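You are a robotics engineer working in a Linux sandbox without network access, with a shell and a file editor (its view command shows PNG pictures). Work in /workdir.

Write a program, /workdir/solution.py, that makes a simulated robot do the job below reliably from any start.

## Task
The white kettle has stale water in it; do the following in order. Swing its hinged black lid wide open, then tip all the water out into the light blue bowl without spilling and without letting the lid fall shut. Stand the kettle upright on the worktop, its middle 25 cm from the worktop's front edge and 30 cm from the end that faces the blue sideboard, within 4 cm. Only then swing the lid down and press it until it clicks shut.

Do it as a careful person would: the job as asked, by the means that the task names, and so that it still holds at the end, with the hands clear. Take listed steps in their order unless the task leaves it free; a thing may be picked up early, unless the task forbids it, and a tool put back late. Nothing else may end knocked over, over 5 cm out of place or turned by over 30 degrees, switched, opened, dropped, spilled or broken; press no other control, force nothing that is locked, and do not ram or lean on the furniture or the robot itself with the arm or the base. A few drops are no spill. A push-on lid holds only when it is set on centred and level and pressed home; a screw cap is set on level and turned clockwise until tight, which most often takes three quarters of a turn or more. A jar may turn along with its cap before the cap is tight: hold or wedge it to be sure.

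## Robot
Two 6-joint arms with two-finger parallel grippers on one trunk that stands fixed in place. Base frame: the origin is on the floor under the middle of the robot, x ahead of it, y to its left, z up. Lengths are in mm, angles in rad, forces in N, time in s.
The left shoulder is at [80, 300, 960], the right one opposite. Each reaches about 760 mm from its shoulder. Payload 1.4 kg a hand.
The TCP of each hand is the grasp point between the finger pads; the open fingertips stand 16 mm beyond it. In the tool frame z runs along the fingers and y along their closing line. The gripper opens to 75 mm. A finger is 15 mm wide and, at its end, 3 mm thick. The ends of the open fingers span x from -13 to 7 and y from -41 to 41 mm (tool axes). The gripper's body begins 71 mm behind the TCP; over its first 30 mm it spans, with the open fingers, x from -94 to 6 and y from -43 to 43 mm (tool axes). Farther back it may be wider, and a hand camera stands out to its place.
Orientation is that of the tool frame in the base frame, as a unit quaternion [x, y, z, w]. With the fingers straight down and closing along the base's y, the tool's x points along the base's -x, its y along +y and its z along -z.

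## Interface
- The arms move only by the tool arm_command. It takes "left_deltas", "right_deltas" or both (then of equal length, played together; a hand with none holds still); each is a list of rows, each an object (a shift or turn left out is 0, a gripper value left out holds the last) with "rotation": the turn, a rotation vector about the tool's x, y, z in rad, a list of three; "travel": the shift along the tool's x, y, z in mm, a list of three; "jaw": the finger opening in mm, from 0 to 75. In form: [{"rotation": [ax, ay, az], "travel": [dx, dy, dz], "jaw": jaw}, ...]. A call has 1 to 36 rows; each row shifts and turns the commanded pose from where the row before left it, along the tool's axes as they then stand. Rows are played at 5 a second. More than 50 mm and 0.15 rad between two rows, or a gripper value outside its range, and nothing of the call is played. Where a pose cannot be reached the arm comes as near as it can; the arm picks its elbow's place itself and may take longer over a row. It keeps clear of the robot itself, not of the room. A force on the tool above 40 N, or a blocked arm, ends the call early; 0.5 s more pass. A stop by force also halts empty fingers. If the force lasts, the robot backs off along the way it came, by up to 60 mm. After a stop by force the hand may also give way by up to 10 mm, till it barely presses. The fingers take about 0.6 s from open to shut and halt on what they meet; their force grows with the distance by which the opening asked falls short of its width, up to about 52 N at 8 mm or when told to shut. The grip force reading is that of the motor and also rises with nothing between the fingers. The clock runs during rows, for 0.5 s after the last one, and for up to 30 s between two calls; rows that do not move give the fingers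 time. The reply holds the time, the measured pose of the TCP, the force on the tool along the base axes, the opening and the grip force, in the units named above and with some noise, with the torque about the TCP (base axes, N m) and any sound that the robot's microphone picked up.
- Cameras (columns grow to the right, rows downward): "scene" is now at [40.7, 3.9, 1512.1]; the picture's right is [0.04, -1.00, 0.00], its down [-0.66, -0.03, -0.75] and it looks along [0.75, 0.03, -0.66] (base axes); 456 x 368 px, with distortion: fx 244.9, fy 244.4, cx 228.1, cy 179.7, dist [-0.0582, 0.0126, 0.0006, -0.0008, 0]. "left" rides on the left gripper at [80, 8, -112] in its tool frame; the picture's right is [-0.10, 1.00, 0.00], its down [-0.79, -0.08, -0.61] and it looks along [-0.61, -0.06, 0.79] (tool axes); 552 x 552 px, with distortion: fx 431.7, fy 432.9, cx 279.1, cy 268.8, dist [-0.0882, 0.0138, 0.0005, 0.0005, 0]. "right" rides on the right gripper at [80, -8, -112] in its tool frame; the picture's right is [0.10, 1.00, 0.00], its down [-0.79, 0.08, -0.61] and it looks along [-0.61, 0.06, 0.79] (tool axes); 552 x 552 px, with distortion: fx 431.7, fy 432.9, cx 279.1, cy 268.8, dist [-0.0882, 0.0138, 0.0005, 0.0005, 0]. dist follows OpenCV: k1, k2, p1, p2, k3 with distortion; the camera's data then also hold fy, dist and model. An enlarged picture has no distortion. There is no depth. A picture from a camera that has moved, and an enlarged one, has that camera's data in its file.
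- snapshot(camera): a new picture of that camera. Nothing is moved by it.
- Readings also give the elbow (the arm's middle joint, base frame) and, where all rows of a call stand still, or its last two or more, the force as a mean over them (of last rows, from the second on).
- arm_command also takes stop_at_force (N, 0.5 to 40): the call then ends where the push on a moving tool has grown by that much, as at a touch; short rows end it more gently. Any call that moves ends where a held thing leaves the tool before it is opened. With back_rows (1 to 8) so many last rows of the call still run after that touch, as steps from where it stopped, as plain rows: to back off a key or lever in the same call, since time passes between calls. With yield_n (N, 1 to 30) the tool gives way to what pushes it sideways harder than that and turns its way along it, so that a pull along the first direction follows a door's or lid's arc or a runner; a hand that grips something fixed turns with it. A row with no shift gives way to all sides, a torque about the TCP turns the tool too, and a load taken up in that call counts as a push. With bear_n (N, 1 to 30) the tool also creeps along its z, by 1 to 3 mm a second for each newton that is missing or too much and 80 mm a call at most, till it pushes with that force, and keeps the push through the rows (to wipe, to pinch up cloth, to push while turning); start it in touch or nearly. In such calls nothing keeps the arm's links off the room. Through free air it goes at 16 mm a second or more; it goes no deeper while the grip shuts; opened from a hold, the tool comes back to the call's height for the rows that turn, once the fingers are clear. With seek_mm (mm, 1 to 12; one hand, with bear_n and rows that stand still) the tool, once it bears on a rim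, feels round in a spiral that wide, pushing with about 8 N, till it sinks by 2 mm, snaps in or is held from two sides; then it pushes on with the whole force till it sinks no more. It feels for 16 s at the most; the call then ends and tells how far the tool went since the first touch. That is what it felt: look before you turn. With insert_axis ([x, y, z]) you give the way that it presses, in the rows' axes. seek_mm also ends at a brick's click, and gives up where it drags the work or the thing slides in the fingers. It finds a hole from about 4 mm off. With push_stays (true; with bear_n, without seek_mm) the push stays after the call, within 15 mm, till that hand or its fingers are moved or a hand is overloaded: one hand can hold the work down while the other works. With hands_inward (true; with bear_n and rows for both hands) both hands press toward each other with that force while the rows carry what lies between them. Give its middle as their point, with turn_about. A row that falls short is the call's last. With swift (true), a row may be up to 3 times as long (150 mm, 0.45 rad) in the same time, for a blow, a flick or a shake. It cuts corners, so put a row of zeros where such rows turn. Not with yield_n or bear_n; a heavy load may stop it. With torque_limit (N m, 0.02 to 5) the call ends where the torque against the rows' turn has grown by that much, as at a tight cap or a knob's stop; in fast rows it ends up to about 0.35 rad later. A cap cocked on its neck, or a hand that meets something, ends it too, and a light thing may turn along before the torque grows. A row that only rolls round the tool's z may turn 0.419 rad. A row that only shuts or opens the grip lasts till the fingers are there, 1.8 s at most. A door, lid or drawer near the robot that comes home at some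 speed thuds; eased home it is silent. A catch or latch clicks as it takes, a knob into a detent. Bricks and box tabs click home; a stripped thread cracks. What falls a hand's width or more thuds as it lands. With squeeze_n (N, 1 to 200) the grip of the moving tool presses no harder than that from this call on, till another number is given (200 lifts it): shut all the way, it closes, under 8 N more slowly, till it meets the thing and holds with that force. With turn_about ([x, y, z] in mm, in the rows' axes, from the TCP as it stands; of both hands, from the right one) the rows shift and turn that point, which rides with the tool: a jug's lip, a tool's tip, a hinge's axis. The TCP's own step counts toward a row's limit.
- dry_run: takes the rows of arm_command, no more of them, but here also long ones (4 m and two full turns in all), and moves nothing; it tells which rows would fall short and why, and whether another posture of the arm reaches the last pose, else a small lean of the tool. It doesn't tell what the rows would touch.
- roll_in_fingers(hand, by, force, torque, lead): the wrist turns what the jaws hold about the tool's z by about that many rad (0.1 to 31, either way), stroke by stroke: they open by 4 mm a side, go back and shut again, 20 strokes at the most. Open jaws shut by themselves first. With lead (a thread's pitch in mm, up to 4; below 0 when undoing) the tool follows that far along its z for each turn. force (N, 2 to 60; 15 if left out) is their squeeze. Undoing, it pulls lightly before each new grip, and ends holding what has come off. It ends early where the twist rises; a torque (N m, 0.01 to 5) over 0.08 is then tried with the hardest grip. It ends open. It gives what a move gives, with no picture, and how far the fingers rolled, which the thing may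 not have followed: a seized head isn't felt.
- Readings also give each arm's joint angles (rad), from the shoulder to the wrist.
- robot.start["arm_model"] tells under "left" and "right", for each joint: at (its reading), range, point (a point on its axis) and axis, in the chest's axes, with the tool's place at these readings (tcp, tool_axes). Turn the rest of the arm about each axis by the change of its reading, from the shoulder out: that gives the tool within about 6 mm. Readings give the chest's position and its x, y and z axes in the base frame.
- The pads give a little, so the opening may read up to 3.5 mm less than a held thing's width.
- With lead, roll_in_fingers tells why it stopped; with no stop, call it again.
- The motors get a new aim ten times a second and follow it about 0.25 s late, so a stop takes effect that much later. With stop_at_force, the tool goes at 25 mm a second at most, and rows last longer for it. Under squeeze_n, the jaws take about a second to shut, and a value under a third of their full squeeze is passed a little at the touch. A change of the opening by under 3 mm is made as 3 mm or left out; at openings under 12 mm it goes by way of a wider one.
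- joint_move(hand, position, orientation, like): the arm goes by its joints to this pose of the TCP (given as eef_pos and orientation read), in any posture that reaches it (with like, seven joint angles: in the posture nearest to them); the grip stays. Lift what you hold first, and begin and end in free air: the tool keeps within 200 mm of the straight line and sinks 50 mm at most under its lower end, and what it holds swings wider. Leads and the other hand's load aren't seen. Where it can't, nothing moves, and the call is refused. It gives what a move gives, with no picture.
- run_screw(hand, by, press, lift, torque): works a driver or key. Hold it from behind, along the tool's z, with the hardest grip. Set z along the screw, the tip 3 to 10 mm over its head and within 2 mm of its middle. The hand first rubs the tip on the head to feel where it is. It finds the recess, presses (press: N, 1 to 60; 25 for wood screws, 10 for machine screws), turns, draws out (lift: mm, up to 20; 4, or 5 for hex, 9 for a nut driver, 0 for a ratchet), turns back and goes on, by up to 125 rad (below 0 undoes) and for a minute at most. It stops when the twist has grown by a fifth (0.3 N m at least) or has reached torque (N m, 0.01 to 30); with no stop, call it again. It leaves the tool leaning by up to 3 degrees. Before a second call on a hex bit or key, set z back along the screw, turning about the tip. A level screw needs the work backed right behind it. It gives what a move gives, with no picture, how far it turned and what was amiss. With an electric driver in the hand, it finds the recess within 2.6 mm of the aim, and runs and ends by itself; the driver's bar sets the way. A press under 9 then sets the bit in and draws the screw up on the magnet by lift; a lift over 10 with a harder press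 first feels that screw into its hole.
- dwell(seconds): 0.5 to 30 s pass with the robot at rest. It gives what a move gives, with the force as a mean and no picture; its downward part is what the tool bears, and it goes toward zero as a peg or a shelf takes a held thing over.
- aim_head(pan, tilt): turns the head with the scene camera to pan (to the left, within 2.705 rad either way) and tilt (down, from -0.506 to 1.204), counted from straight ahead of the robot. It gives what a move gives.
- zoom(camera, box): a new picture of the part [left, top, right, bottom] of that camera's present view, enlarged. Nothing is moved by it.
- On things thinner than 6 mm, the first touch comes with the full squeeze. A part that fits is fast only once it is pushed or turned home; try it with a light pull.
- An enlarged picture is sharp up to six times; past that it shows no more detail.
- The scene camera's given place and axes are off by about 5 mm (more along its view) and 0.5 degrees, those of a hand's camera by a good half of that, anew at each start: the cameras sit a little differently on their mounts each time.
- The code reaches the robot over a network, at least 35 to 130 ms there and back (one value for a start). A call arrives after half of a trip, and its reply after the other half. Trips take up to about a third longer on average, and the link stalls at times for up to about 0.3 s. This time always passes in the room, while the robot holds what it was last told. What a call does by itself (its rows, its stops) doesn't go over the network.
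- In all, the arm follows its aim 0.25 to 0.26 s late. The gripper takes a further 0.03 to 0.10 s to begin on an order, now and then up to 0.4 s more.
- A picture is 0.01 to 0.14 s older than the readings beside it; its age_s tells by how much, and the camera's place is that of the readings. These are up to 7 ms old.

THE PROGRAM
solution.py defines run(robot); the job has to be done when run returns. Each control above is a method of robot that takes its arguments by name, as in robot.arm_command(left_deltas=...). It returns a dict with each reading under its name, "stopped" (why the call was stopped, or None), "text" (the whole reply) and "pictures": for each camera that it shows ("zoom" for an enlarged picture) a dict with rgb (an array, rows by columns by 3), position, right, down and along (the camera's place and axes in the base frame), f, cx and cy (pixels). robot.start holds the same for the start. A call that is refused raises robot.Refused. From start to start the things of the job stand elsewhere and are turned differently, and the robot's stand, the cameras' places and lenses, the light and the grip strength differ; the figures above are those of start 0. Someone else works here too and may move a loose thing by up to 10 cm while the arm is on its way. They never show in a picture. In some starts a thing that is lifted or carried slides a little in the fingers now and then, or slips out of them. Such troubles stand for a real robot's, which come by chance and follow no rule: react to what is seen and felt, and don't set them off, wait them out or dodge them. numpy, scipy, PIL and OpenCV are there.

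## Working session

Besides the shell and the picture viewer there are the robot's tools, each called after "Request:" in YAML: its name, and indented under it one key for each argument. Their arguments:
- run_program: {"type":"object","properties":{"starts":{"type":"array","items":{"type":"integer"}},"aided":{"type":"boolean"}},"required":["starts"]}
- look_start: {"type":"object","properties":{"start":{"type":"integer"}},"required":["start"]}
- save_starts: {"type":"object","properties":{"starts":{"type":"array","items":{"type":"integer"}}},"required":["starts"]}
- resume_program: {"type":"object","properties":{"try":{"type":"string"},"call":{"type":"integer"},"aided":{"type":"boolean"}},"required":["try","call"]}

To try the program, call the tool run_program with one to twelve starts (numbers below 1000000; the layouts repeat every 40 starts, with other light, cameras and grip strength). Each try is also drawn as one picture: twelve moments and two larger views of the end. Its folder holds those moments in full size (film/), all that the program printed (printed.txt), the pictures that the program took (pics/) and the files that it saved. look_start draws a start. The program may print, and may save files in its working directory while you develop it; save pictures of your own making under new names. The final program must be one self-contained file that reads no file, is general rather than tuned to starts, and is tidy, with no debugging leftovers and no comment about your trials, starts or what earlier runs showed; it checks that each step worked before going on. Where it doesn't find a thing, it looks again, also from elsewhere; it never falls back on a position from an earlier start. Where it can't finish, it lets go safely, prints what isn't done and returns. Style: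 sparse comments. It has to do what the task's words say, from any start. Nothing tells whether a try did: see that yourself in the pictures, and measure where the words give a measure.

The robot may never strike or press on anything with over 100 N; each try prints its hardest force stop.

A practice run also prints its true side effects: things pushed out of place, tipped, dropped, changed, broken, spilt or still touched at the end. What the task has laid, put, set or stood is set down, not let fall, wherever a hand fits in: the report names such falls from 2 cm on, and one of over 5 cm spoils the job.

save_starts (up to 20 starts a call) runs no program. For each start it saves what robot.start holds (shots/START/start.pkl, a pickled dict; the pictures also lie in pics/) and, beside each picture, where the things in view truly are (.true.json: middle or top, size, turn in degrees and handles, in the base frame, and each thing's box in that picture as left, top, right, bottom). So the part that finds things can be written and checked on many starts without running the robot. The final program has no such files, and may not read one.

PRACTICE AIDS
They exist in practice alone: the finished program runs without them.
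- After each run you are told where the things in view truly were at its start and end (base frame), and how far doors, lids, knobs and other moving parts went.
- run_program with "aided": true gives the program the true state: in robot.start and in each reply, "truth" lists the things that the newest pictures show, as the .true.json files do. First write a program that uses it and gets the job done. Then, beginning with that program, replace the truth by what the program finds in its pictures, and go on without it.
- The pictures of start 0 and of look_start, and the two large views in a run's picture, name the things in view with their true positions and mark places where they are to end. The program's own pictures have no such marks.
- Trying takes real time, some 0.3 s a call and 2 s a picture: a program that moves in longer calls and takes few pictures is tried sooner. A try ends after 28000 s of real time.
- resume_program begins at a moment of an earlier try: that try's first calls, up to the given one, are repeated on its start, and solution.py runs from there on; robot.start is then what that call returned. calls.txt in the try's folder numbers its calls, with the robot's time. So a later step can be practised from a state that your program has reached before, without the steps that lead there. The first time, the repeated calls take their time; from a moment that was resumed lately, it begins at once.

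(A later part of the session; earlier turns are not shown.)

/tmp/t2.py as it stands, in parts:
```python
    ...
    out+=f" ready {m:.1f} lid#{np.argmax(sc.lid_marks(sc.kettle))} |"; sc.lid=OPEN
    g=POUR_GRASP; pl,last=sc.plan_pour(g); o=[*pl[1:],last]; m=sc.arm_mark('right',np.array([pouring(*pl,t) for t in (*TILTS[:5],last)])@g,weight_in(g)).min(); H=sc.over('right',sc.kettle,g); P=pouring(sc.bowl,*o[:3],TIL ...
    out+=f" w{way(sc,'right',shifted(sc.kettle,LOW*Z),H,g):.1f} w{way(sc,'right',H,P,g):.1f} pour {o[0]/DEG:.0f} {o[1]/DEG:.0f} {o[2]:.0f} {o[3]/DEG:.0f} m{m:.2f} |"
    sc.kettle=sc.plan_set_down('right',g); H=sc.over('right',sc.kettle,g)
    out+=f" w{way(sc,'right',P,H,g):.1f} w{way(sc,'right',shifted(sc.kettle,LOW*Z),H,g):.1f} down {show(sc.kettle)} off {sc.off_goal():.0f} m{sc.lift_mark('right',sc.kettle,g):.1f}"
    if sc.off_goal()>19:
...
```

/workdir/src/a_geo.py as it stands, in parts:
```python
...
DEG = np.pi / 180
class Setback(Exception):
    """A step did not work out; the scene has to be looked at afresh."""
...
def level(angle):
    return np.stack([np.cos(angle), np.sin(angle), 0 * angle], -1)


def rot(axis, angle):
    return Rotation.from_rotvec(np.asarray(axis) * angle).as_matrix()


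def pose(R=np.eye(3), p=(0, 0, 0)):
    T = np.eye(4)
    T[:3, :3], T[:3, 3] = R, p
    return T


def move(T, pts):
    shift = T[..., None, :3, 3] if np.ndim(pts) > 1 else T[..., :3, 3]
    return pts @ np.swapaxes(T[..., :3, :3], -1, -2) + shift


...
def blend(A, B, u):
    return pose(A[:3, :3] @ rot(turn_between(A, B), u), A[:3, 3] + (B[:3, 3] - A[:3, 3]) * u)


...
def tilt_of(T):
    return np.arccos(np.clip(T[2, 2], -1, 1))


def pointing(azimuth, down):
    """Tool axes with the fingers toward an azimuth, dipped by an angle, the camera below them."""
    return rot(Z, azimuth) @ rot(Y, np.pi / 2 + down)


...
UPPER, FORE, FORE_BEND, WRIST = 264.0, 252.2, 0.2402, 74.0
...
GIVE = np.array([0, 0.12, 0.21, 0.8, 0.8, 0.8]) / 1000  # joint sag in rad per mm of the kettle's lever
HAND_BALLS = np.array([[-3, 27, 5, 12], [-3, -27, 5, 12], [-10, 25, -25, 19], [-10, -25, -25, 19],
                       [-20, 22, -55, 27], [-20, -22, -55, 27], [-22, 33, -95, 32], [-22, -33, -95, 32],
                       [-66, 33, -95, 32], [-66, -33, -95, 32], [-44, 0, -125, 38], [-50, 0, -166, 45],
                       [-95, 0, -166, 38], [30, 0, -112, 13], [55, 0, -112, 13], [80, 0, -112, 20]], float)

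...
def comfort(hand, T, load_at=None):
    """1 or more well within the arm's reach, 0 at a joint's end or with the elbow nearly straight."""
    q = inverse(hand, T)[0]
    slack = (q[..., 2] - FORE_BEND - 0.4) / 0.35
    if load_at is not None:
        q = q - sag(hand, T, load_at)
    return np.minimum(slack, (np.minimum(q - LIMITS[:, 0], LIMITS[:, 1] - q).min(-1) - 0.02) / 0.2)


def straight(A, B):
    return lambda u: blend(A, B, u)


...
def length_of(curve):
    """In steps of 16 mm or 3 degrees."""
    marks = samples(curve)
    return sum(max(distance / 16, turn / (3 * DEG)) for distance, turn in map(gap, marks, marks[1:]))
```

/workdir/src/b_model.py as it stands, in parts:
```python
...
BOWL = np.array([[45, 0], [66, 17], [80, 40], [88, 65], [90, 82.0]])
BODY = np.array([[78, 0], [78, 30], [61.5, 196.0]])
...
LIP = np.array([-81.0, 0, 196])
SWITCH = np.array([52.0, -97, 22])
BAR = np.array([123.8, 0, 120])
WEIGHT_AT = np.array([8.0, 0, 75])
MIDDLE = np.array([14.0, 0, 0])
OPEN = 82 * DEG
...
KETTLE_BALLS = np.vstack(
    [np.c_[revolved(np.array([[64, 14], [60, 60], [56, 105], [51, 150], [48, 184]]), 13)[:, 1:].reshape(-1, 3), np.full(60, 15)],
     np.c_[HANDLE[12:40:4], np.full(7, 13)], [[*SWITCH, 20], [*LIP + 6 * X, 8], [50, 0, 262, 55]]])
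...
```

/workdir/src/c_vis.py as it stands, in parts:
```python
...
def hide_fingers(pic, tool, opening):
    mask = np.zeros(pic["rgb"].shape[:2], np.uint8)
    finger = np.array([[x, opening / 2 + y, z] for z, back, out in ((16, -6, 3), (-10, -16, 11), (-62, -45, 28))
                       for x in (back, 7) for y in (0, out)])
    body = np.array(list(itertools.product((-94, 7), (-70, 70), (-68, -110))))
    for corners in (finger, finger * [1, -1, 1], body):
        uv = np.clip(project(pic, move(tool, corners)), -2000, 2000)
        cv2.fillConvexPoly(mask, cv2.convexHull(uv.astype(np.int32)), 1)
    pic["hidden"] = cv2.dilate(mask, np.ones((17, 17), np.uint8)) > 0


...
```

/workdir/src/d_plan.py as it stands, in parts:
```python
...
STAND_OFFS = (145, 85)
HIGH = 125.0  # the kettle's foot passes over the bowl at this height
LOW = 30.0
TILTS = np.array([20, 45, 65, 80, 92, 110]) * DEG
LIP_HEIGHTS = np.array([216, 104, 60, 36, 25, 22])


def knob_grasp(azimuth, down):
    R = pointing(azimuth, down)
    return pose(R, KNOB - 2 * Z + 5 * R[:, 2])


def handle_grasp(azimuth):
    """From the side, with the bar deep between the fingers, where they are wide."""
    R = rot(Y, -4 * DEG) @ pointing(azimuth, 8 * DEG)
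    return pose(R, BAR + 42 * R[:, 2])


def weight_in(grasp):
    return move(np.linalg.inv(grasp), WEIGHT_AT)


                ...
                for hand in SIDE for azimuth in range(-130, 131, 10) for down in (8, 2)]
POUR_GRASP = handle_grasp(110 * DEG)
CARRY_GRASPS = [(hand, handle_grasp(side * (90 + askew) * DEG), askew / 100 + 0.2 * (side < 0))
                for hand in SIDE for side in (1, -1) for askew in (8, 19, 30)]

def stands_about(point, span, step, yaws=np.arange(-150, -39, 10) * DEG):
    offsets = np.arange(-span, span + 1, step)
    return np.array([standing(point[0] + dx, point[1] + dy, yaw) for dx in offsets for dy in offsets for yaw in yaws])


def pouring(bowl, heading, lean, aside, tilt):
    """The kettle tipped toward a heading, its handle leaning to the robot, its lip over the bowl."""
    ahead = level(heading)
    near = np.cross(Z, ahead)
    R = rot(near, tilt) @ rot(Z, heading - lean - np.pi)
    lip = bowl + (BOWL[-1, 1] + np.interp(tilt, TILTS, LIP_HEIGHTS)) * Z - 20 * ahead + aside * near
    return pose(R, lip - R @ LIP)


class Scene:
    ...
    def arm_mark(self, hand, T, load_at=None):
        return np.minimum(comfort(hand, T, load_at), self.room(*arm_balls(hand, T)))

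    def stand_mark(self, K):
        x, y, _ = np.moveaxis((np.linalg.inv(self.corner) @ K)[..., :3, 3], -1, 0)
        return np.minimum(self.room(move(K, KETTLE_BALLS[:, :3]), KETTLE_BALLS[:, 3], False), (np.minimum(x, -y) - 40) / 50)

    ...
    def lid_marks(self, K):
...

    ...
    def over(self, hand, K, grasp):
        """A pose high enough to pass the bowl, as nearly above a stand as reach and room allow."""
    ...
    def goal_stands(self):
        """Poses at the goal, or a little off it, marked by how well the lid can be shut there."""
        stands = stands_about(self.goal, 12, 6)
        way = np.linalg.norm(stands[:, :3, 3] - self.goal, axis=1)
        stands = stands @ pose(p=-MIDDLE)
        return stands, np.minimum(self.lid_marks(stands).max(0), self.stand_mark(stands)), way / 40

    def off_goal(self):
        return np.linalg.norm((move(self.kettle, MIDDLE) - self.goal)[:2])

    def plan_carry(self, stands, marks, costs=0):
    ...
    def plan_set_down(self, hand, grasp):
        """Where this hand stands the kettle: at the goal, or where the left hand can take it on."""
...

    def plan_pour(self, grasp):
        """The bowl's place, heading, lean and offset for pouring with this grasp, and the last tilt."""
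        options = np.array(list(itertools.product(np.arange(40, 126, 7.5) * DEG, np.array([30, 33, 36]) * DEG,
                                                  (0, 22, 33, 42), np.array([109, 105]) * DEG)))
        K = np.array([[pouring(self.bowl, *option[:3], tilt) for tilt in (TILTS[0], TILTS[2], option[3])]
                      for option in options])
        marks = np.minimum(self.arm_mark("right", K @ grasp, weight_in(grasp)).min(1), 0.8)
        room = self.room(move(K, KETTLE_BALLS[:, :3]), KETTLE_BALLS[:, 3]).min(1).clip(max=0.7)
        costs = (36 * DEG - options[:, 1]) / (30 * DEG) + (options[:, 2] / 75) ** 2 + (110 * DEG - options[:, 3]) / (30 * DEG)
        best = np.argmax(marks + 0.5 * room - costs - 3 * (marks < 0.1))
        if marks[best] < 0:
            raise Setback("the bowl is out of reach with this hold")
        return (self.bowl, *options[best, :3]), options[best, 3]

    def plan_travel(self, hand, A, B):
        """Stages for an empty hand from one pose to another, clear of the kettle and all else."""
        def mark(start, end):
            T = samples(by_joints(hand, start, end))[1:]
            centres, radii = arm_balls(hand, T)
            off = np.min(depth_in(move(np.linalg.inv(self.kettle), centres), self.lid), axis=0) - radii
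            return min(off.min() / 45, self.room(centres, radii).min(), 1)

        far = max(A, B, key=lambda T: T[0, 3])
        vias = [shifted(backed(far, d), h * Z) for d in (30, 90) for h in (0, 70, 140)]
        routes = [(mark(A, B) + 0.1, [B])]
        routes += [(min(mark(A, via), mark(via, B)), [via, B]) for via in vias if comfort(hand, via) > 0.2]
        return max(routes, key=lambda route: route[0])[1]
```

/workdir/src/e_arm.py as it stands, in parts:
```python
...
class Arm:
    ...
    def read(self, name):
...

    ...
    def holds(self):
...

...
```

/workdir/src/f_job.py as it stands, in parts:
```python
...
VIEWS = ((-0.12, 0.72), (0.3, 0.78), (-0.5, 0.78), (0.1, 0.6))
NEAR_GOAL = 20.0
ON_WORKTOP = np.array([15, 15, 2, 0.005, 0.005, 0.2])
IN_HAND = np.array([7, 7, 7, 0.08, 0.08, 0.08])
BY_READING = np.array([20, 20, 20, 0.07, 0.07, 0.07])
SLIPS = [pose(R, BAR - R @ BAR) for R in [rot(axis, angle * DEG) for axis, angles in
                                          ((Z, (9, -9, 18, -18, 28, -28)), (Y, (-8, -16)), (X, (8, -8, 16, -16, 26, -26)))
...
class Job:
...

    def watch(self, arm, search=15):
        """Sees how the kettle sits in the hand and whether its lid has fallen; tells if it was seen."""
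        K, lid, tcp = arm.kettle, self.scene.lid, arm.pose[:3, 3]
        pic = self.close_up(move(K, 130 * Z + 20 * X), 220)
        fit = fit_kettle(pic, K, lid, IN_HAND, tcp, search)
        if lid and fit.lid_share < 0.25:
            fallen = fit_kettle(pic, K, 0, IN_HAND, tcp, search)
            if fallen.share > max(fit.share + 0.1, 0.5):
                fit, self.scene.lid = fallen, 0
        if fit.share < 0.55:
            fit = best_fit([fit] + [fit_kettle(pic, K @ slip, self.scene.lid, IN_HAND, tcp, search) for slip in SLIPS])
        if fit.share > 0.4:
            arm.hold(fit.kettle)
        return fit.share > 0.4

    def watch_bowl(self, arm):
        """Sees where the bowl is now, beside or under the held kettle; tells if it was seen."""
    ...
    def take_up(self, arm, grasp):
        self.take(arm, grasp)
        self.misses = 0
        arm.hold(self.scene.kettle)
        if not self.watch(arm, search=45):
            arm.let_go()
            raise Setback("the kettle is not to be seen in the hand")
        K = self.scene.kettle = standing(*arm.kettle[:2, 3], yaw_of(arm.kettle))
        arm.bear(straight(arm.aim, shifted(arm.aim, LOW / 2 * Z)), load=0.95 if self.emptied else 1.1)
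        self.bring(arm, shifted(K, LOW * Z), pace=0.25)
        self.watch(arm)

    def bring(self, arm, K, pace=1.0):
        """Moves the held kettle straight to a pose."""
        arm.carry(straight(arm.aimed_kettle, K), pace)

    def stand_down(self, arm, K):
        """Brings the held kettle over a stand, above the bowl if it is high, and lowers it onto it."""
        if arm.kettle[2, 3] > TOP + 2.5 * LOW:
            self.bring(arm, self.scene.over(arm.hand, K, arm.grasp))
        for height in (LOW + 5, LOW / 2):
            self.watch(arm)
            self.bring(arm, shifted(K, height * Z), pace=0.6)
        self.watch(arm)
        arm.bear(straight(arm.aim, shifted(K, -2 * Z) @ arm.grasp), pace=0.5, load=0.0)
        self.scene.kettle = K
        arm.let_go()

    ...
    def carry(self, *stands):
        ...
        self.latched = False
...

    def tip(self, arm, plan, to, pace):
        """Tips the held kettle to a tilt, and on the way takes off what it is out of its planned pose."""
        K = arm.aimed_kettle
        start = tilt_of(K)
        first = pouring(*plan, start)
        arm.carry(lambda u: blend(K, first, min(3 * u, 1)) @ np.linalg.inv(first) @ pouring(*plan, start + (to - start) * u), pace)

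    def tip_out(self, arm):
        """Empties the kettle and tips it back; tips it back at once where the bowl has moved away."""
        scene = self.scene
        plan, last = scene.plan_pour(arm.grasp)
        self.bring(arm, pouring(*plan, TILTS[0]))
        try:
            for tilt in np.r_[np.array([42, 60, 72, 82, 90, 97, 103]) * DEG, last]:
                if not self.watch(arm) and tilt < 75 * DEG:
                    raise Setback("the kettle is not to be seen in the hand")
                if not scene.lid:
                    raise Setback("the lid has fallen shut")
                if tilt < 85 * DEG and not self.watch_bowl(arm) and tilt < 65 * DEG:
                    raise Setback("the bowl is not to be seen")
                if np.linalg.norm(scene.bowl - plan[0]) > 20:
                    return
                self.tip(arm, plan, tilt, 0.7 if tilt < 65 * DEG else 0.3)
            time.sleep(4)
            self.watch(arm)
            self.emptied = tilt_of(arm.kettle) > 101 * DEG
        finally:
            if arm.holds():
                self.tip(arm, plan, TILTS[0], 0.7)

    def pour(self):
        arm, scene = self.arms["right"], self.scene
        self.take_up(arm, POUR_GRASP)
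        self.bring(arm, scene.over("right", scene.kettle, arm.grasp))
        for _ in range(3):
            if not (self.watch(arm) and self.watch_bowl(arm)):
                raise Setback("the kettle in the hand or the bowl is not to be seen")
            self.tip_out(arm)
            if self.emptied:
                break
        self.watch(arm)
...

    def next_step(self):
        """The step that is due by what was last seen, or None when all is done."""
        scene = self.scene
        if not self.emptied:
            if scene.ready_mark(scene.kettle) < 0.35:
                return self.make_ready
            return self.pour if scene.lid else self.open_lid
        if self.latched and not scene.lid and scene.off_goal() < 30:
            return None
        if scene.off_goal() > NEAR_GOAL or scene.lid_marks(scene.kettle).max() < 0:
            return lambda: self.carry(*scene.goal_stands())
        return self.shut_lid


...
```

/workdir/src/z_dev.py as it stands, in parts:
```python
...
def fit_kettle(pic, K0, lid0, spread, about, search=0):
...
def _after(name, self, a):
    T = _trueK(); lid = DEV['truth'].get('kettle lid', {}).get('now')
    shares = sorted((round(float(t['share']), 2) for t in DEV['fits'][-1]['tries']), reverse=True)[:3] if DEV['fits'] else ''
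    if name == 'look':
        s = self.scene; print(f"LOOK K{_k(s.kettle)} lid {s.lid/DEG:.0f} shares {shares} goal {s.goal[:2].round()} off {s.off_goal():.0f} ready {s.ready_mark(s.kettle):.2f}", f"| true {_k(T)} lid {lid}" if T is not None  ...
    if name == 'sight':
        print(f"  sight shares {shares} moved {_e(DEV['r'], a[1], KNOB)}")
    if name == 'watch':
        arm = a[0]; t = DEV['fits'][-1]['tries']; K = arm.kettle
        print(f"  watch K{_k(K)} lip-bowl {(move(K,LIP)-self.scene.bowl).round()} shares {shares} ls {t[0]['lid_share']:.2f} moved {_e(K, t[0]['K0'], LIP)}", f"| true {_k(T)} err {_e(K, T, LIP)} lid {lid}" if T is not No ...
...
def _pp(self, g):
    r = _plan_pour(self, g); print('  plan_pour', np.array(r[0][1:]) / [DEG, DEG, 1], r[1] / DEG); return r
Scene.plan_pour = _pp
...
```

```bash
cd /workdir && rm -rf /tmp/src_bak2 && cp -r src /tmp/src_bak2 && python3 - <<'EOF'
import re
def sub(f,a,b,n=1):
    s=open(f).read(); assert s.count(a)>=1,(f,a); open(f,'w').write(s.replace(a,b) if n==0 else s.replace(a,b,n))
f='src/a_geo.py'
sub(f,'''HAND_BALLS = np.array([[-3, 27, 5, 12], [-3, -27, 5, 12], [-10, 25, -25, 19], [-10, -25, -25, 19],
                       [-20, 22, -55, 27], [-20, -22, -55, 27], [-22, 33, -95, 32], [-22, -33, -95, 32],
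                       [-66, 33, -95, 32], [-66, -33, -95, 32], [-44, 0, -125, 38], [-50, 0, -166, 45],
                       [-95, 0, -166, 38], [30, 0, -112, 13], [55, 0, -112, 13], [80, 0, -112, 20]], float)''',
'''HAND_BALLS = np.array([[x, side * y, z, radius] for side in (1, -1) for x, y, z, radius in
                       ((-3, 27, 5, 12), (-10, 25, -25, 19), (-32, 27, -30, 13), (-20, 22, -55, 27),
                        (-60, 25, -60, 22), (-22, 33, -95, 32), (-66, 33, -95, 32))]
                      + [[-44, 0, -125, 38], [-50, 0, -166, 45], [-95, 0, -166, 42],
                         [30, 0, -112, 13], [55, 0, -112, 13], [80, 0, -112, 16]], float)''')
sub(f,'''    slack = (q[..., 2] - FORE_BEND - 0.4) / 0.35
''','''    slack = (q[..., 2] - FORE_BEND - 0.4) / 0.35
''')
sub(f,'''def straight(A, B):
    return lambda u: blend(A, B, u)
''','''def straight(A, B, point=np.zeros(3)):
    """A curve of poses on which a point of the moving frame goes straight."""
    return lambda u: blend(A @ pose(p=point), B @ pose(p=point), u) @ pose(p=-point)
''')
f='src/b_model.py'
sub(f,'BAR = np.array([123.8, 0, 120])','BAR = np.array([126.0, 0, 92])')
sub(f,'MIDDLE = np.array([14.0, 0, 0])','MIDDLES = np.array([[0, 0, 0], [28.0, 0, 0]])  # of the body, and of body and handle')
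f='src/c_vis.py'
sub(f,'((16, -6, 3), (-10, -16, 11), (-62, -45, 28))','((16, -9, 3), (-10, -26, 11), (-62, -80, 28))')
f='src/d_plan.py'
sub(f,'HIGH = 125.0','HIGH = 135.0')
sub(f,'''LIP_HEIGHTS = np.array([216, 104, 60, 36, 25, 22])
''','''BRIM_HEIGHTS = np.array([230, 112, 68, 44, 32, 28])  # of the rim's lowest point over the bowl's rim
BRIM_SHORT = np.array([60, 20, 0, 0, 0, 0])  # and toward the robot, while no water runs yet
''')
sub(f,'''    """From the side, with the bar deep between the fingers, where they are wide."""
    R = rot(Y, -4 * DEG) @ pointing(azimuth, 8 * DEG)
    return pose(R, BAR + 42 * R[:, 2])''','''    """From the side, with the fingers' width on the straight part of the bar."""
    R = rot(Y, -4 * DEG) @ pointing(azimuth, 15 * DEG)
    return pose(R, BAR + 23 * R[:, 2])''')
sub(f,'handle_grasp(110 * DEG)','handle_grasp(103 * DEG)')
sub(f,'for askew in (8, 19, 30)]','for askew in (4, 13, 22)]')
sub(f,'''    """The kettle tipped toward a heading, its handle leaning to the robot, its lip over the bowl."""''',
'''    """The kettle tipped toward a heading, with the lowest point of its rim over the bowl.

    Its handle leans toward the robot: with the hinge aslant, the lid's weight cannot pull it shut.
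    """''')
sub(f,'''    lip = bowl + (BOWL[-1, 1] + np.interp(tilt, TILTS, LIP_HEIGHTS)) * Z - 20 * ahead + aside * near
    return pose(R, lip - R @ LIP)''','''    height, short = (np.interp(tilt, TILTS, table) for table in (BRIM_HEIGHTS, BRIM_SHORT))
    brim = bowl + (BOWL[-1, 1] + height) * Z - 18 * ahead + (aside + short) * near
    return pose(R, brim - R @ (BODY[-1, 1] * Z - BODY[-1, 0] * level(lean)))''')
sub(f,'''        stands = stands_about(self.goal, 12, 6)
        way = np.linalg.norm(stands[:, :3, 3] - self.goal, axis=1)
        stands = stands @ pose(p=-MIDDLE)
        return stands, np.minimum(self.lid_marks(stands).max(0), self.stand_mark(stands)), way / 40

    def off_goal(self):
        return np.linalg.norm((move(self.kettle, MIDDLE) - self.goal)[:2])
''','''        stands = stands_about(self.goal, 18, 6) @ pose(p=-MIDDLES.mean(0))
        stands = stands[self.off_goal(stands) < 24]
        return stands, np.minimum(self.lid_marks(stands).max(0), self.stand_mark(stands)), self.off_goal(stands) / 25

    def off_goal(self, K):
        return np.linalg.norm((move(K, MIDDLES) - self.goal)[..., :2], axis=-1).max(-1)
''')
s=open(f).read(); i=s.index('    def plan_pour(self'); j=s.index('    def plan_travel')
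s=s[:i]+'''    def pour_marks(self, plans, grasp, first=0.0):
        """How well the arm can follow each plan from a tilt on, and how clear the kettle keeps."""
        K = np.array([[pouring(*plan[:4], tilt) for tilt in np.clip(TILTS, first, plan.last)] for plan in plans])
        return (self.arm_mark("right", K @ grasp, weight_in(grasp)).min(1),
                self.room(move(K, KETTLE_BALLS[:, :3]), KETTLE_BALLS[:, 3]).min(1))

    def plan_pour(self, grasp):
        plans = [Pour(self.bowl, *option) for option in itertools.product(
            np.arange(65, 146, 5) * DEG, np.array([30, 33, 36]) * DEG, (12, 30), np.array([109, 105]) * DEG)]
        marks, room = self.pour_marks(plans, grasp)
        costs = [(36 * DEG - plan.lean + TILTS[-1] - plan.last) / (25 * DEG) + plan.aside / 60 for plan in plans]
        best = np.argmax(marks.clip(max=0.9) + 0.5 * room.clip(max=0.7) - costs - 3 * (marks < 0.1))
        if marks[best] < 0:
            raise Setback("the bowl is out of reach with this hold")
        return plans[best]

'''+s[j:]
s=s.replace('''def knob_grasp(azimuth''','''Pour = namedtuple("Pour", "bowl heading lean aside last")


def knob_grasp(azimuth''',1).replace('runs yet\n\n\nPour','runs yet\n\nPour')
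open(f,'w').write(s)
f='src/f_job.py'
sub(f,'NEAR_GOAL = 20.0','NEAR_GOAL = 30.0')
sub(f,'''SLIPS = [pose(R, BAR - R @ BAR) for''','''GRIP = BAR + 25 * Z
SLIPS = [pose(R, GRIP - R @ GRIP) for''')
sub(f,'''    def watch(self, arm, search=15):''','''    def watch(self, arm, spread=IN_HAND, search=15):''')
sub(f,'''fit_kettle(pic, K, lid, IN_HAND, tcp, search)''','''fit_kettle(pic, K, lid, spread, tcp, search)''')
sub(f,'''fit_kettle(pic, K, 0, IN_HAND, tcp, search)''','''fit_kettle(pic, K, 0, spread, tcp, search)''')
sub(f,'''        if fit.share < 0.55:''','''        if fit.share < 0.55 and spread is IN_HAND:''')
sub(f,'self.watch(arm, search=45)','self.watch(arm, ON_WORKTOP, 30)')
sub(f,'''arm.carry(straight(arm.aimed_kettle, K), pace)''','''arm.carry(straight(arm.aimed_kettle, K, point), pace)''')
sub(f,'''    def bring(self, arm, K, pace=1.0):''','''    def bring(self, arm, K, pace=1.0, point=np.zeros(3)):''')
s=open(f).read(); i=s.index('    def tip(self'); j=s.index('    def next_step')
s=s[:i]+'''    def tip(self, arm, plan, to, pace):
        """Tips the held kettle to a tilt, and on the way takes off what it is out of its planned pose."""
        start = tilt_of(arm.aimed_kettle)
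        first = pouring(*plan[:4], start)
        onto = straight(arm.aimed_kettle, first, LIP)
        arm.carry(lambda u: onto(min(3 * u, 1)) @ np.linalg.inv(first) @ pouring(*plan[:4], start + (to - start) * u), pace)

    def tip_out(self, arm):
        """Empties the kettle and tips it back; tips it back at once where the bowl has moved away."""
        scene = self.scene
        plan = scene.plan_pour(arm.grasp)
        self.ferry(arm, pouring(*plan[:4], TILTS[0]))
        try:
            for tilt in np.array([32, 44, 58, 70, 80, 88, 96, 103, 110]) * DEG:
                now = tilt_of(arm.aimed_kettle)
                if not self.watch(arm) and tilt < 75 * DEG:
                    raise Setback("the kettle is not to be seen in the hand")
                if not scene.lid:
                    raise Setback("the lid has fallen shut")
                if tilt < 85 * DEG and not self.watch_bowl(arm) and tilt < 65 * DEG:
                    raise Setback("the bowl is not to be seen")
                if np.linalg.norm(scene.bowl - plan.bowl) > 20:
                    return
                if scene.pour_marks([plan], arm.grasp, now)[0] < 0.2:
                    plan = scene.plan_pour(arm.grasp)
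                    self.bring(arm, pouring(*plan[:4], now), 0.5, LIP)
                self.tip(arm, plan, min(tilt, plan.last), 0.7 if tilt < 65 * DEG else 0.3)
            time.sleep(4)
            self.watch(arm)
            self.emptied = tilt_of(arm.kettle) > 101 * DEG
        finally:
            if arm.holds():
                for tilt in TILTS[2::-1]:
                    if tilt < tilt_of(arm.aimed_kettle):
                        self.tip(arm, plan, tilt, 0.7)
                        self.watch(arm)

    def pour(self):
        arm, scene = self.arms["right"], self.scene
        self.take_up(arm, POUR_GRASP)
        self.bring(arm, scene.over("right", scene.kettle, arm.grasp))
        for _ in range(3):
            if not (self.watch(arm) and self.watch_bowl(arm)):
                raise Setback("the kettle in the hand or the bowl is not to be seen")
            self.tip_out(arm)
            if self.emptied:
                break
        self.stand_down(arm, scene.plan_set_down("right", arm.grasp))

'''+s[j:]
s=s.replace('''    def stand_down(self''','''    def ferry(self, arm, K):
        """Moves the held kettle a long way, and sees on the way how it sits in the hand."""
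        way = straight(arm.aimed_kettle, K)
        legs = int(length_of(way) / 12) + 1
        for leg in range(legs):
            if leg:
                self.watch(arm)
            self.bring(arm, way((leg + 1) / legs))

    def stand_down(self''',1)
s=s.replace('self.bring(arm, self.scene.over(arm.hand, K, arm.grasp))','self.ferry(arm, self.scene.over(arm.hand, K, arm.grasp))')
s=s.replace('scene.off_goal() < 30','scene.off_goal(scene.kettle) < NEAR_GOAL + 5').replace('scene.off_goal() > NEAR_GOAL','scene.off_goal(scene.kettle) > NEAR_GOAL')
open(f,'w').write(s)
f='src/z_dev.py'
sub(f,'s.off_goal()','s.off_goal(s.kettle)')
sub(f,"np.array(r[0][1:]) / [DEG, DEG, 1], r[1] / DEG)","np.array(r[1:]) / [DEG, DEG, 1, DEG], self.pour_marks([r], g))")
f='/tmp/t2.py'
sub(f,"pl,last=sc.plan_pour(g); o=[*pl[1:],last]; m=sc.arm_mark('right',np.array([pouring(*pl,t) for t in (*TILTS[:5],last)])@g,weight_in(g)).min();","pl=sc.plan_pour(g); o=pl[1:]; m,rm=np.ravel(sc.pour_marks([pl],g));")
sub(f,"m{m:.2f} |","m{m:.2f} r{rm:.1f} |")
sub(f,"sc.off_goal()","sc.off_goal(sc.kettle)",0)
sub(f,">19:",">25:")
EOF
./mk.sh dev && cp /tmp/t2.py dev/plancheck.py && python3 /tmp/t2.py 2>&1 | cut -c1-260
```

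```text
1302 solution.py
0 K(585,284,7) B[549.0, -199.0] g[680. 150.] | l52->(534,233,-93) c1.3 ready 0.8 lid#0 | w1.0 w1.0 pour 120 30 12 109 m1.05 r0.6 | w0.8 w0.7 down (660,130,-100) off 54 m0.7 l (682,164,-100) off 14 w0.9 lid 1.0 t2.1
1 K(589,268,-88) B[545.0, -112.0] g[680. 150.] | l61->(529,208,-110) c1.2 ready 1.0 lid#0 | w0.7 w0.7 pour 130 30 12 109 m1.06 r0.6 | w0.9 w0.9 down (640,150,-100) off 53 m0.8 l (682,164,-100) off 14 w0.9 lid 1.0 t2.1
2 K(623,92,-160) B[709.0, -234.0] g[730. 150.] | l61->(593,92,-120) c1.5 ready 1.0 lid#0 | w0.8 w0.8 pour 110 36 12 109 m1.03 r0.4 | w0.8 w0.8 down (590,150,-120) off 156 m1.0 l (729,163,-110) off 17 w0.7 lid 0.8 t1.9
3 K(642,130,47) B[781.0, -139.0] g[730. 150.] | l34->(642,130,-39) c1.4 l61->(642,130,-110) c1.9 ready 0.8 lid#0 | w1.0 w0.8 pour 100 36 12 105 m0.43 r0.1 | w0.8 w0.8 down (590,150,-120) off 156 m1.0 l (729,163,-110) off 17 w0.7 lid 0.8 t3.2
4 K(597,71,17) B[545.0, -221.0] g[680. 150.] | l44->(597,71,-81) c1.3 ready 0.7 lid#12 | w0.7 w1.0 pour 110 33 12 109 m0.76 r0.6 | w0.8 w0.7 down (660,130,-100) off 54 m0.7 l (682,164,-100) off 14 w0.9 lid 1.0 t1.8
5 K(626,122,-180) B[661.0, -86.0] g[680. 150.] | l61->(596,122,-120) c1.8 ready 0.8 lid#0 | w0.7 w0.7 pour 125 36 12 109 m0.93 r0.1 | w0.8 w0.8 down (540,130,-120) off 160 m1.2 l (691,159,-140) off 14 w0.8 lid 0.9 t2.3
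7 K(584,231,-73) B[639.0, -210.0] g[680. 150.] | l61->(524,201,-110) c1.1 ready 1.0 lid#0 | w0.8 w0.8 pour 115 33 12 109 m0.98 r0.4 | w0.8 w0.7 down (660,130,-100) off 54 m0.7 l (682,164,-100) off 14 w0.9 lid 1.0 t1.9
8 K(649,181,80) B[654.0, -160.0] g[730. 150.] | l28->(622,168,-10) c1.5 l51->(597,143,-102) c1.5 ready 0.8 lid#0 | w0.7 w0.7 pour 120 33 12 109 m1.04 r0.6 | w0.8 w0.8 down (590,150,-120) off 156 m1.0 l (729,163,-110) off 17 w0.7 lid 0.8 t2.6
9 K(623,-10,156) B[673.0, -303.0] g[680.  50.] | r28->(623,-10,-171) c1.8 l61->(623,-10,-130) c1.9 ready 0.8 lid#0 | w1.2 w1.2 pour 100 36 12 109 m0.73 r0.6 | w0.9 w0.8 down (687,62,-120) off 14 m0.8 lid 0.9 t2.4
10 K(716,110,-174) B[585.0, -252.0] g[730. 150.] | CARRY l(656,110,-110) w1.1 ready 0.8 lid#0 | w0.7 w0.7 pour 115 30 12 109 m1.10 r0.6 | w0.8 w0.8 down (590,150,-120) off 156 m1.0 l (729,163,-110) off 17 w0.7 lid 0.8 t2.4
11 K(511,66,-54) B[547.0, -226.0] g[680. 150.] | l61->(541,66,-120) c0.8 ready 1.0 lid#0 | w1.7 w1.6 pour 115 30 12 109 m0.95 r0.6 | w0.8 w0.7 down (660,130,-100) off 54 m0.7 l (682,164,-100) off 14 w0.9 lid 1.0 t1.8
12 K(586,135,-145) B[564.0, -171.0] g[680. 150.] | l61->(586,135,-120) c2.3 ready 0.8 lid#0 | w0.8 w0.8 pour 115 33 12 109 m0.76 r0.6 | w0.8 w0.7 down (660,130,-100) off 54 m0.7 l (682,164,-100) off 14 w0.9 lid 1.0 t1.7
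13 K(632,70,162) B[721.0, -295.0] g[680.  50.] | l61->(632,70,-120) c1.7 ready 0.8 lid#0 | w0.7 w0.7 pour 105 36 12 109 m0.94 r0.1 | w0.8 w0.8 down (687,62,-120) off 14 m0.8 lid 0.9 t1.4
14 K(534,247,-3) B[660.0, -111.0] g[680. 150.] | l51->(534,222,-92) c1.3 ready 0.8 lid#0 | w0.9 w0.9 pour 120 36 12 109 m0.85 r0.1 | w0.8 w0.8 down (540,130,-120) off 160 m1.2 l (687,162,-120) off 14 w0.8 lid 1.0 t1.7
15 K(636,236,-169) B[629.0, -177.0] g[680. 150.] | l61->(576,206,-100) c1.6 ready 0.8 lid#0 | w0.7 w0.7 pour 115 33 12 109 m0.84 r0.6 | w0.8 w0.7 down (660,130,-100) off 54 m0.7 l (682,164,-100) off 14 w0.9 lid 1.0 t1.9
16 K(566,163,130) B[643.0, -137.0] g[680. 150.] | l23->(555,163,42) c1.7 l32->(539,163,-37) c1.4 l61->(539,133,-120) c1.4 ready 1.0 lid#0 | w0.8 w0.8 pour 110 36 12 105 m0.79 r0.6 | w0.9 w0.9 down (640,150,-100) off 53 m0.8 l (682,164,-100) off 14 w0.9 lid 1.0
17 K(555,146,47) B[544.0, -205.0] g[680. 150.] | l33->(555,146,-42) c1.7 l61->(555,146,-120) c1.7 ready 0.9 lid#0 | w0.8 w0.8 pour 120 30 12 109 m1.09 r0.6 | w0.8 w0.7 down (660,130,-100) off 54 m0.7 l (682,164,-100) off 14 w0.9 lid 1.0 t3.9
18 K(585,62,86) B[731.0, -218.0] g[680.  50.] | l26->(585,62,150) c1.8 l61->(585,62,-120) c2.3 ready 0.8 lid#0 | w1.3 w0.5 pour 110 36 12 109 m0.76 r0.0 | w0.5 w0.8 down (687,62,-120) off 14 m0.8 lid 0.9 t3.5
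19 K(635,137,-174) B[561.0, -128.0] g[680. 100.] | l61->(635,137,-100) c1.6 ready 0.8 lid#0 | w0.8 w0.8 pour 120 33 12 109 m0.78 r0.6 | w1.0 w0.5 down (679,113,-110) off 17 m0.5 lid 1.0 t1.9
20 K(662,121,62) B[740.0, -222.0] g[730. 150.] | l32->(662,121,-22) c1.1 l61->(662,121,-100) c1.2 ready 0.8 lid#0 | w0.9 w0.9 pour 105 36 12 105 m1.05 r0.1 | w0.8 w0.8 down (590,150,-120) off 156 m1.0 l (729,163,-110) off 17 w0.7 lid 0.8 t3.2
21 K(564,102,-110) B[534.0, -206.0] g[680. 100.] | ready 0.8 lid#0 | w1.4 w1.4 pour 120 30 12 109 m1.10 r0.6 | w0.9 w0.8 down (670,114,-100) off 20 m0.8 lid 1.0 t0.3
22 K(615,178,-8) B[662.0, -234.0] g[680.  50.] | l61->(615,178,-100) c1.0 ready 0.8 lid#0 | w0.9 w0.9 pour 105 36 12 109 m0.68 r0.6 | w0.9 w0.8 down (687,62,-120) off 14 m0.8 lid 0.9 t1.4
23 K(541,183,-75) B[666.0, -234.0] g[680.  50.] | ready 0.8 lid#0 | w0.7 w0.7 pour 105 36 12 109 m0.71 r0.5 | w0.9 w0.8 down (687,62,-120) off 14 m0.8 lid 0.9 t0.3
24 K(501,12,43) B[551.0, -278.0] g[680. 100.] | l30->(515,12,-36) c0.6 l61->(515,12,-120) c0.9 ready 1.0 lid#0 | w2.5 w1.6 pour 115 30 12 109 m1.04 r0.6 | w0.9 w0.8 down (670,114,-100) off 20 m0.8 lid 1.0 t2.5
25 K(700,166,-178) B[722.0, -153.0] g[730. 150.] | CARRY l(580,166,-110) w1.4 ready 1.0 lid#0 | w0.7 w0.7 pour 115 36 12 109 m0.77 r0.1 | w0.8 w0.8 down (590,150,-120) off 156 m1.0 l (729,163,-110) off 17 w0.7 lid 0.8 t2.4
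26 K(561,152,126) B[594.0, -155.0] g[680. 150.] | l16->(553,152,157) c1.7 r25->(541,152,-166) c1.4 l61->(541,122,-120) c1.4 ready 1.0 lid#0 | w0.7 w0.7 pour 120 33 12 109 m0.82 r0.6 | w0.8 w0.7 down (660,130,-100) off 54 m0.7 l (682,164,-100) off 14 w0.9 lid 1
27 K(571,-31,75) B[762.0, -255.0] g[730. 100.] | r35->(571,-31,163) c1.0 l61->(571,-31,-130) c1.0 ready 1.0 lid#0 | w2.1 w0.8 pour 100 36 12 105 m0.83 r0.1 | w0.7 w0.7 down (590,100,-120) off 156 m1.4 l (725,118,-120) off 20 w0.9 lid 0.5 t2.9
28 K(648,199,-73) B[687.0, -232.0] g[730. 150.] | l61->(588,139,-120) c1.4 ready 1.0 lid#0 | w0.7 w0.7 pour 110 36 12 109 m0.86 r0.6 | w0.8 w0.8 down (590,150,-120) off 156 m1.0 l (729,163,-110) off 17 w0.7 lid 0.8 t2.1
29 K(527,135,-13) B[636.0, -117.0] g[680. 150.] | l53->(527,135,-106) c1.1 ready 1.0 lid#0 | w1.5 w1.5 pour 115 36 12 109 m0.65 r0.5 | w0.8 w0.8 down (540,130,-120) off 160 m1.2 l (687,162,-120) off 14 w0.8 lid 1.0 t1.8
30 K(608,152,-134) B[566.0, -222.0] g[680. 150.] | l61->(608,152,-110) c2.2 ready 0.8 lid#0 | w0.9 w0.9 pour 110 33 12 109 m0.75 r0.6 | w0.8 w0.7 down (660,130,-100) off 54 m0.7 l (682,164,-100) off 14 w0.9 lid 1.0 t1.6
31 K(639,95,-72) B[582.0, -182.0] g[730. 150.] | l61->(639,95,-120) c2.1 ready 0.8 lid#0 | w0.8 w0.8 pour 115 33 12 109 m0.79 r0.6 | w0.8 w0.8 down (590,150,-120) off 156 m1.0 l (729,163,-110) off 17 w0.7 lid 0.8 t1.8
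32 K(608,102,-163) B[623.0, -221.0] g[730. 100.] | l61->(578,102,-120) c1.2 ready 1.0 lid#0 | w0.9 w0.9 pour 115 33 12 109 m0.87 r0.6 | w0.7 w0.7 down (590,100,-120) off 156 m1.4 l (725,118,-120) off 20 w0.9 lid 0.5 t2.0
33 K(649,95,9) B[652.0, -195.0] g[730. 150.] | l45->(649,95,-86) c1.3 l61->(649,95,-120) c2.3 ready 0.8 lid#0 | w0.7 w0.7 pour 115 33 12 109 m0.95 r0.6 | w0.8 w0.8 down (590,150,-120) off 156 m1.0 l (729,163,-110) off 17 w0.7 lid 0.8 t2.8
34 K(637,181,174) B[589.0, -136.0] g[680. 150.] | l61->(607,181,-100) c1.6 ready 0.8 lid#0 | w1.0 w1.0 pour 120 33 12 109 m0.84 r0.6 | w0.8 w0.7 down (660,130,-100) off 54 m0.7 l (682,164,-100) off 14 w0.9 lid 1.0 t2.1
35 K(622,41,36) B[766.0, -221.0] g[730. 100.] | l32->(606,41,-50) c1.7 l61->(606,41,-130) c1.7 ready 1.0 lid#0 | w0.7 w0.7 pour 100 36 12 105 m0.78 r0.1 | w0.7 w0.7 down (590,100,-120) off 156 m1.4 l (725,118,-120) off 20 w0.9 lid 0.5 t2.8
36 K(654,112,136) B[774.0, -199.0] g[730. 150.] | l20->(654,112,58) c1.4 l34->(654,112,-34) c1.2 l61->(654,112,-110) c1.6 ready 0.8 lid#0 | w0.7 w0.7 pour 100 36 12 105 m0.68 r0.1 | w0.8 w0.8 down (590,150,-120) off 156 m1.0 l (729,163,-110) off 17 w0.7 lid 0.
37 K(560,126,123) B[537.0, -143.0] g[680. 150.] | r38->(542,126,-165) c1.4 l61->(542,126,-120) c1.4 ready 1.0 lid#0 | w0.7 w0.7 pour 130 30 12 109 m1.07 r0.6 | w0.8 w0.7 down (660,130,-100) off 54 m0.7 l (682,164,-100) off 14 w0.9 lid 1.0 t3.0
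38 K(639,109,111) B[749.0, -238.0] g[730. 100.] | l23->(639,109,26) c1.6 l37->(639,109,-61) c1.5 l61->(639,109,-120) c2.4 ready 0.8 lid#0 | w1.0 w1.0 pour 100 36 12 105 m0.85 r0.2 | w0.7 w0.7 down (590,100,-120) off 156 m1.4 l (725,118,-120) off 20 w0.9 lid 0.
39 K(641,197,129) B[627.0, -245.0] g[680.  50.] | l23->(630,186,41) c0.9 l38->(612,186,-46) c0.9 l61->(612,186,-100) c1.7 ready 0.8 lid#0 | w0.8 w0.8 pour 110 33 12 109 m0.90 r0.6 | w0.9 w0.8 down (687,62,-120) off 14 m0.8 lid 0.9 t4.6
```

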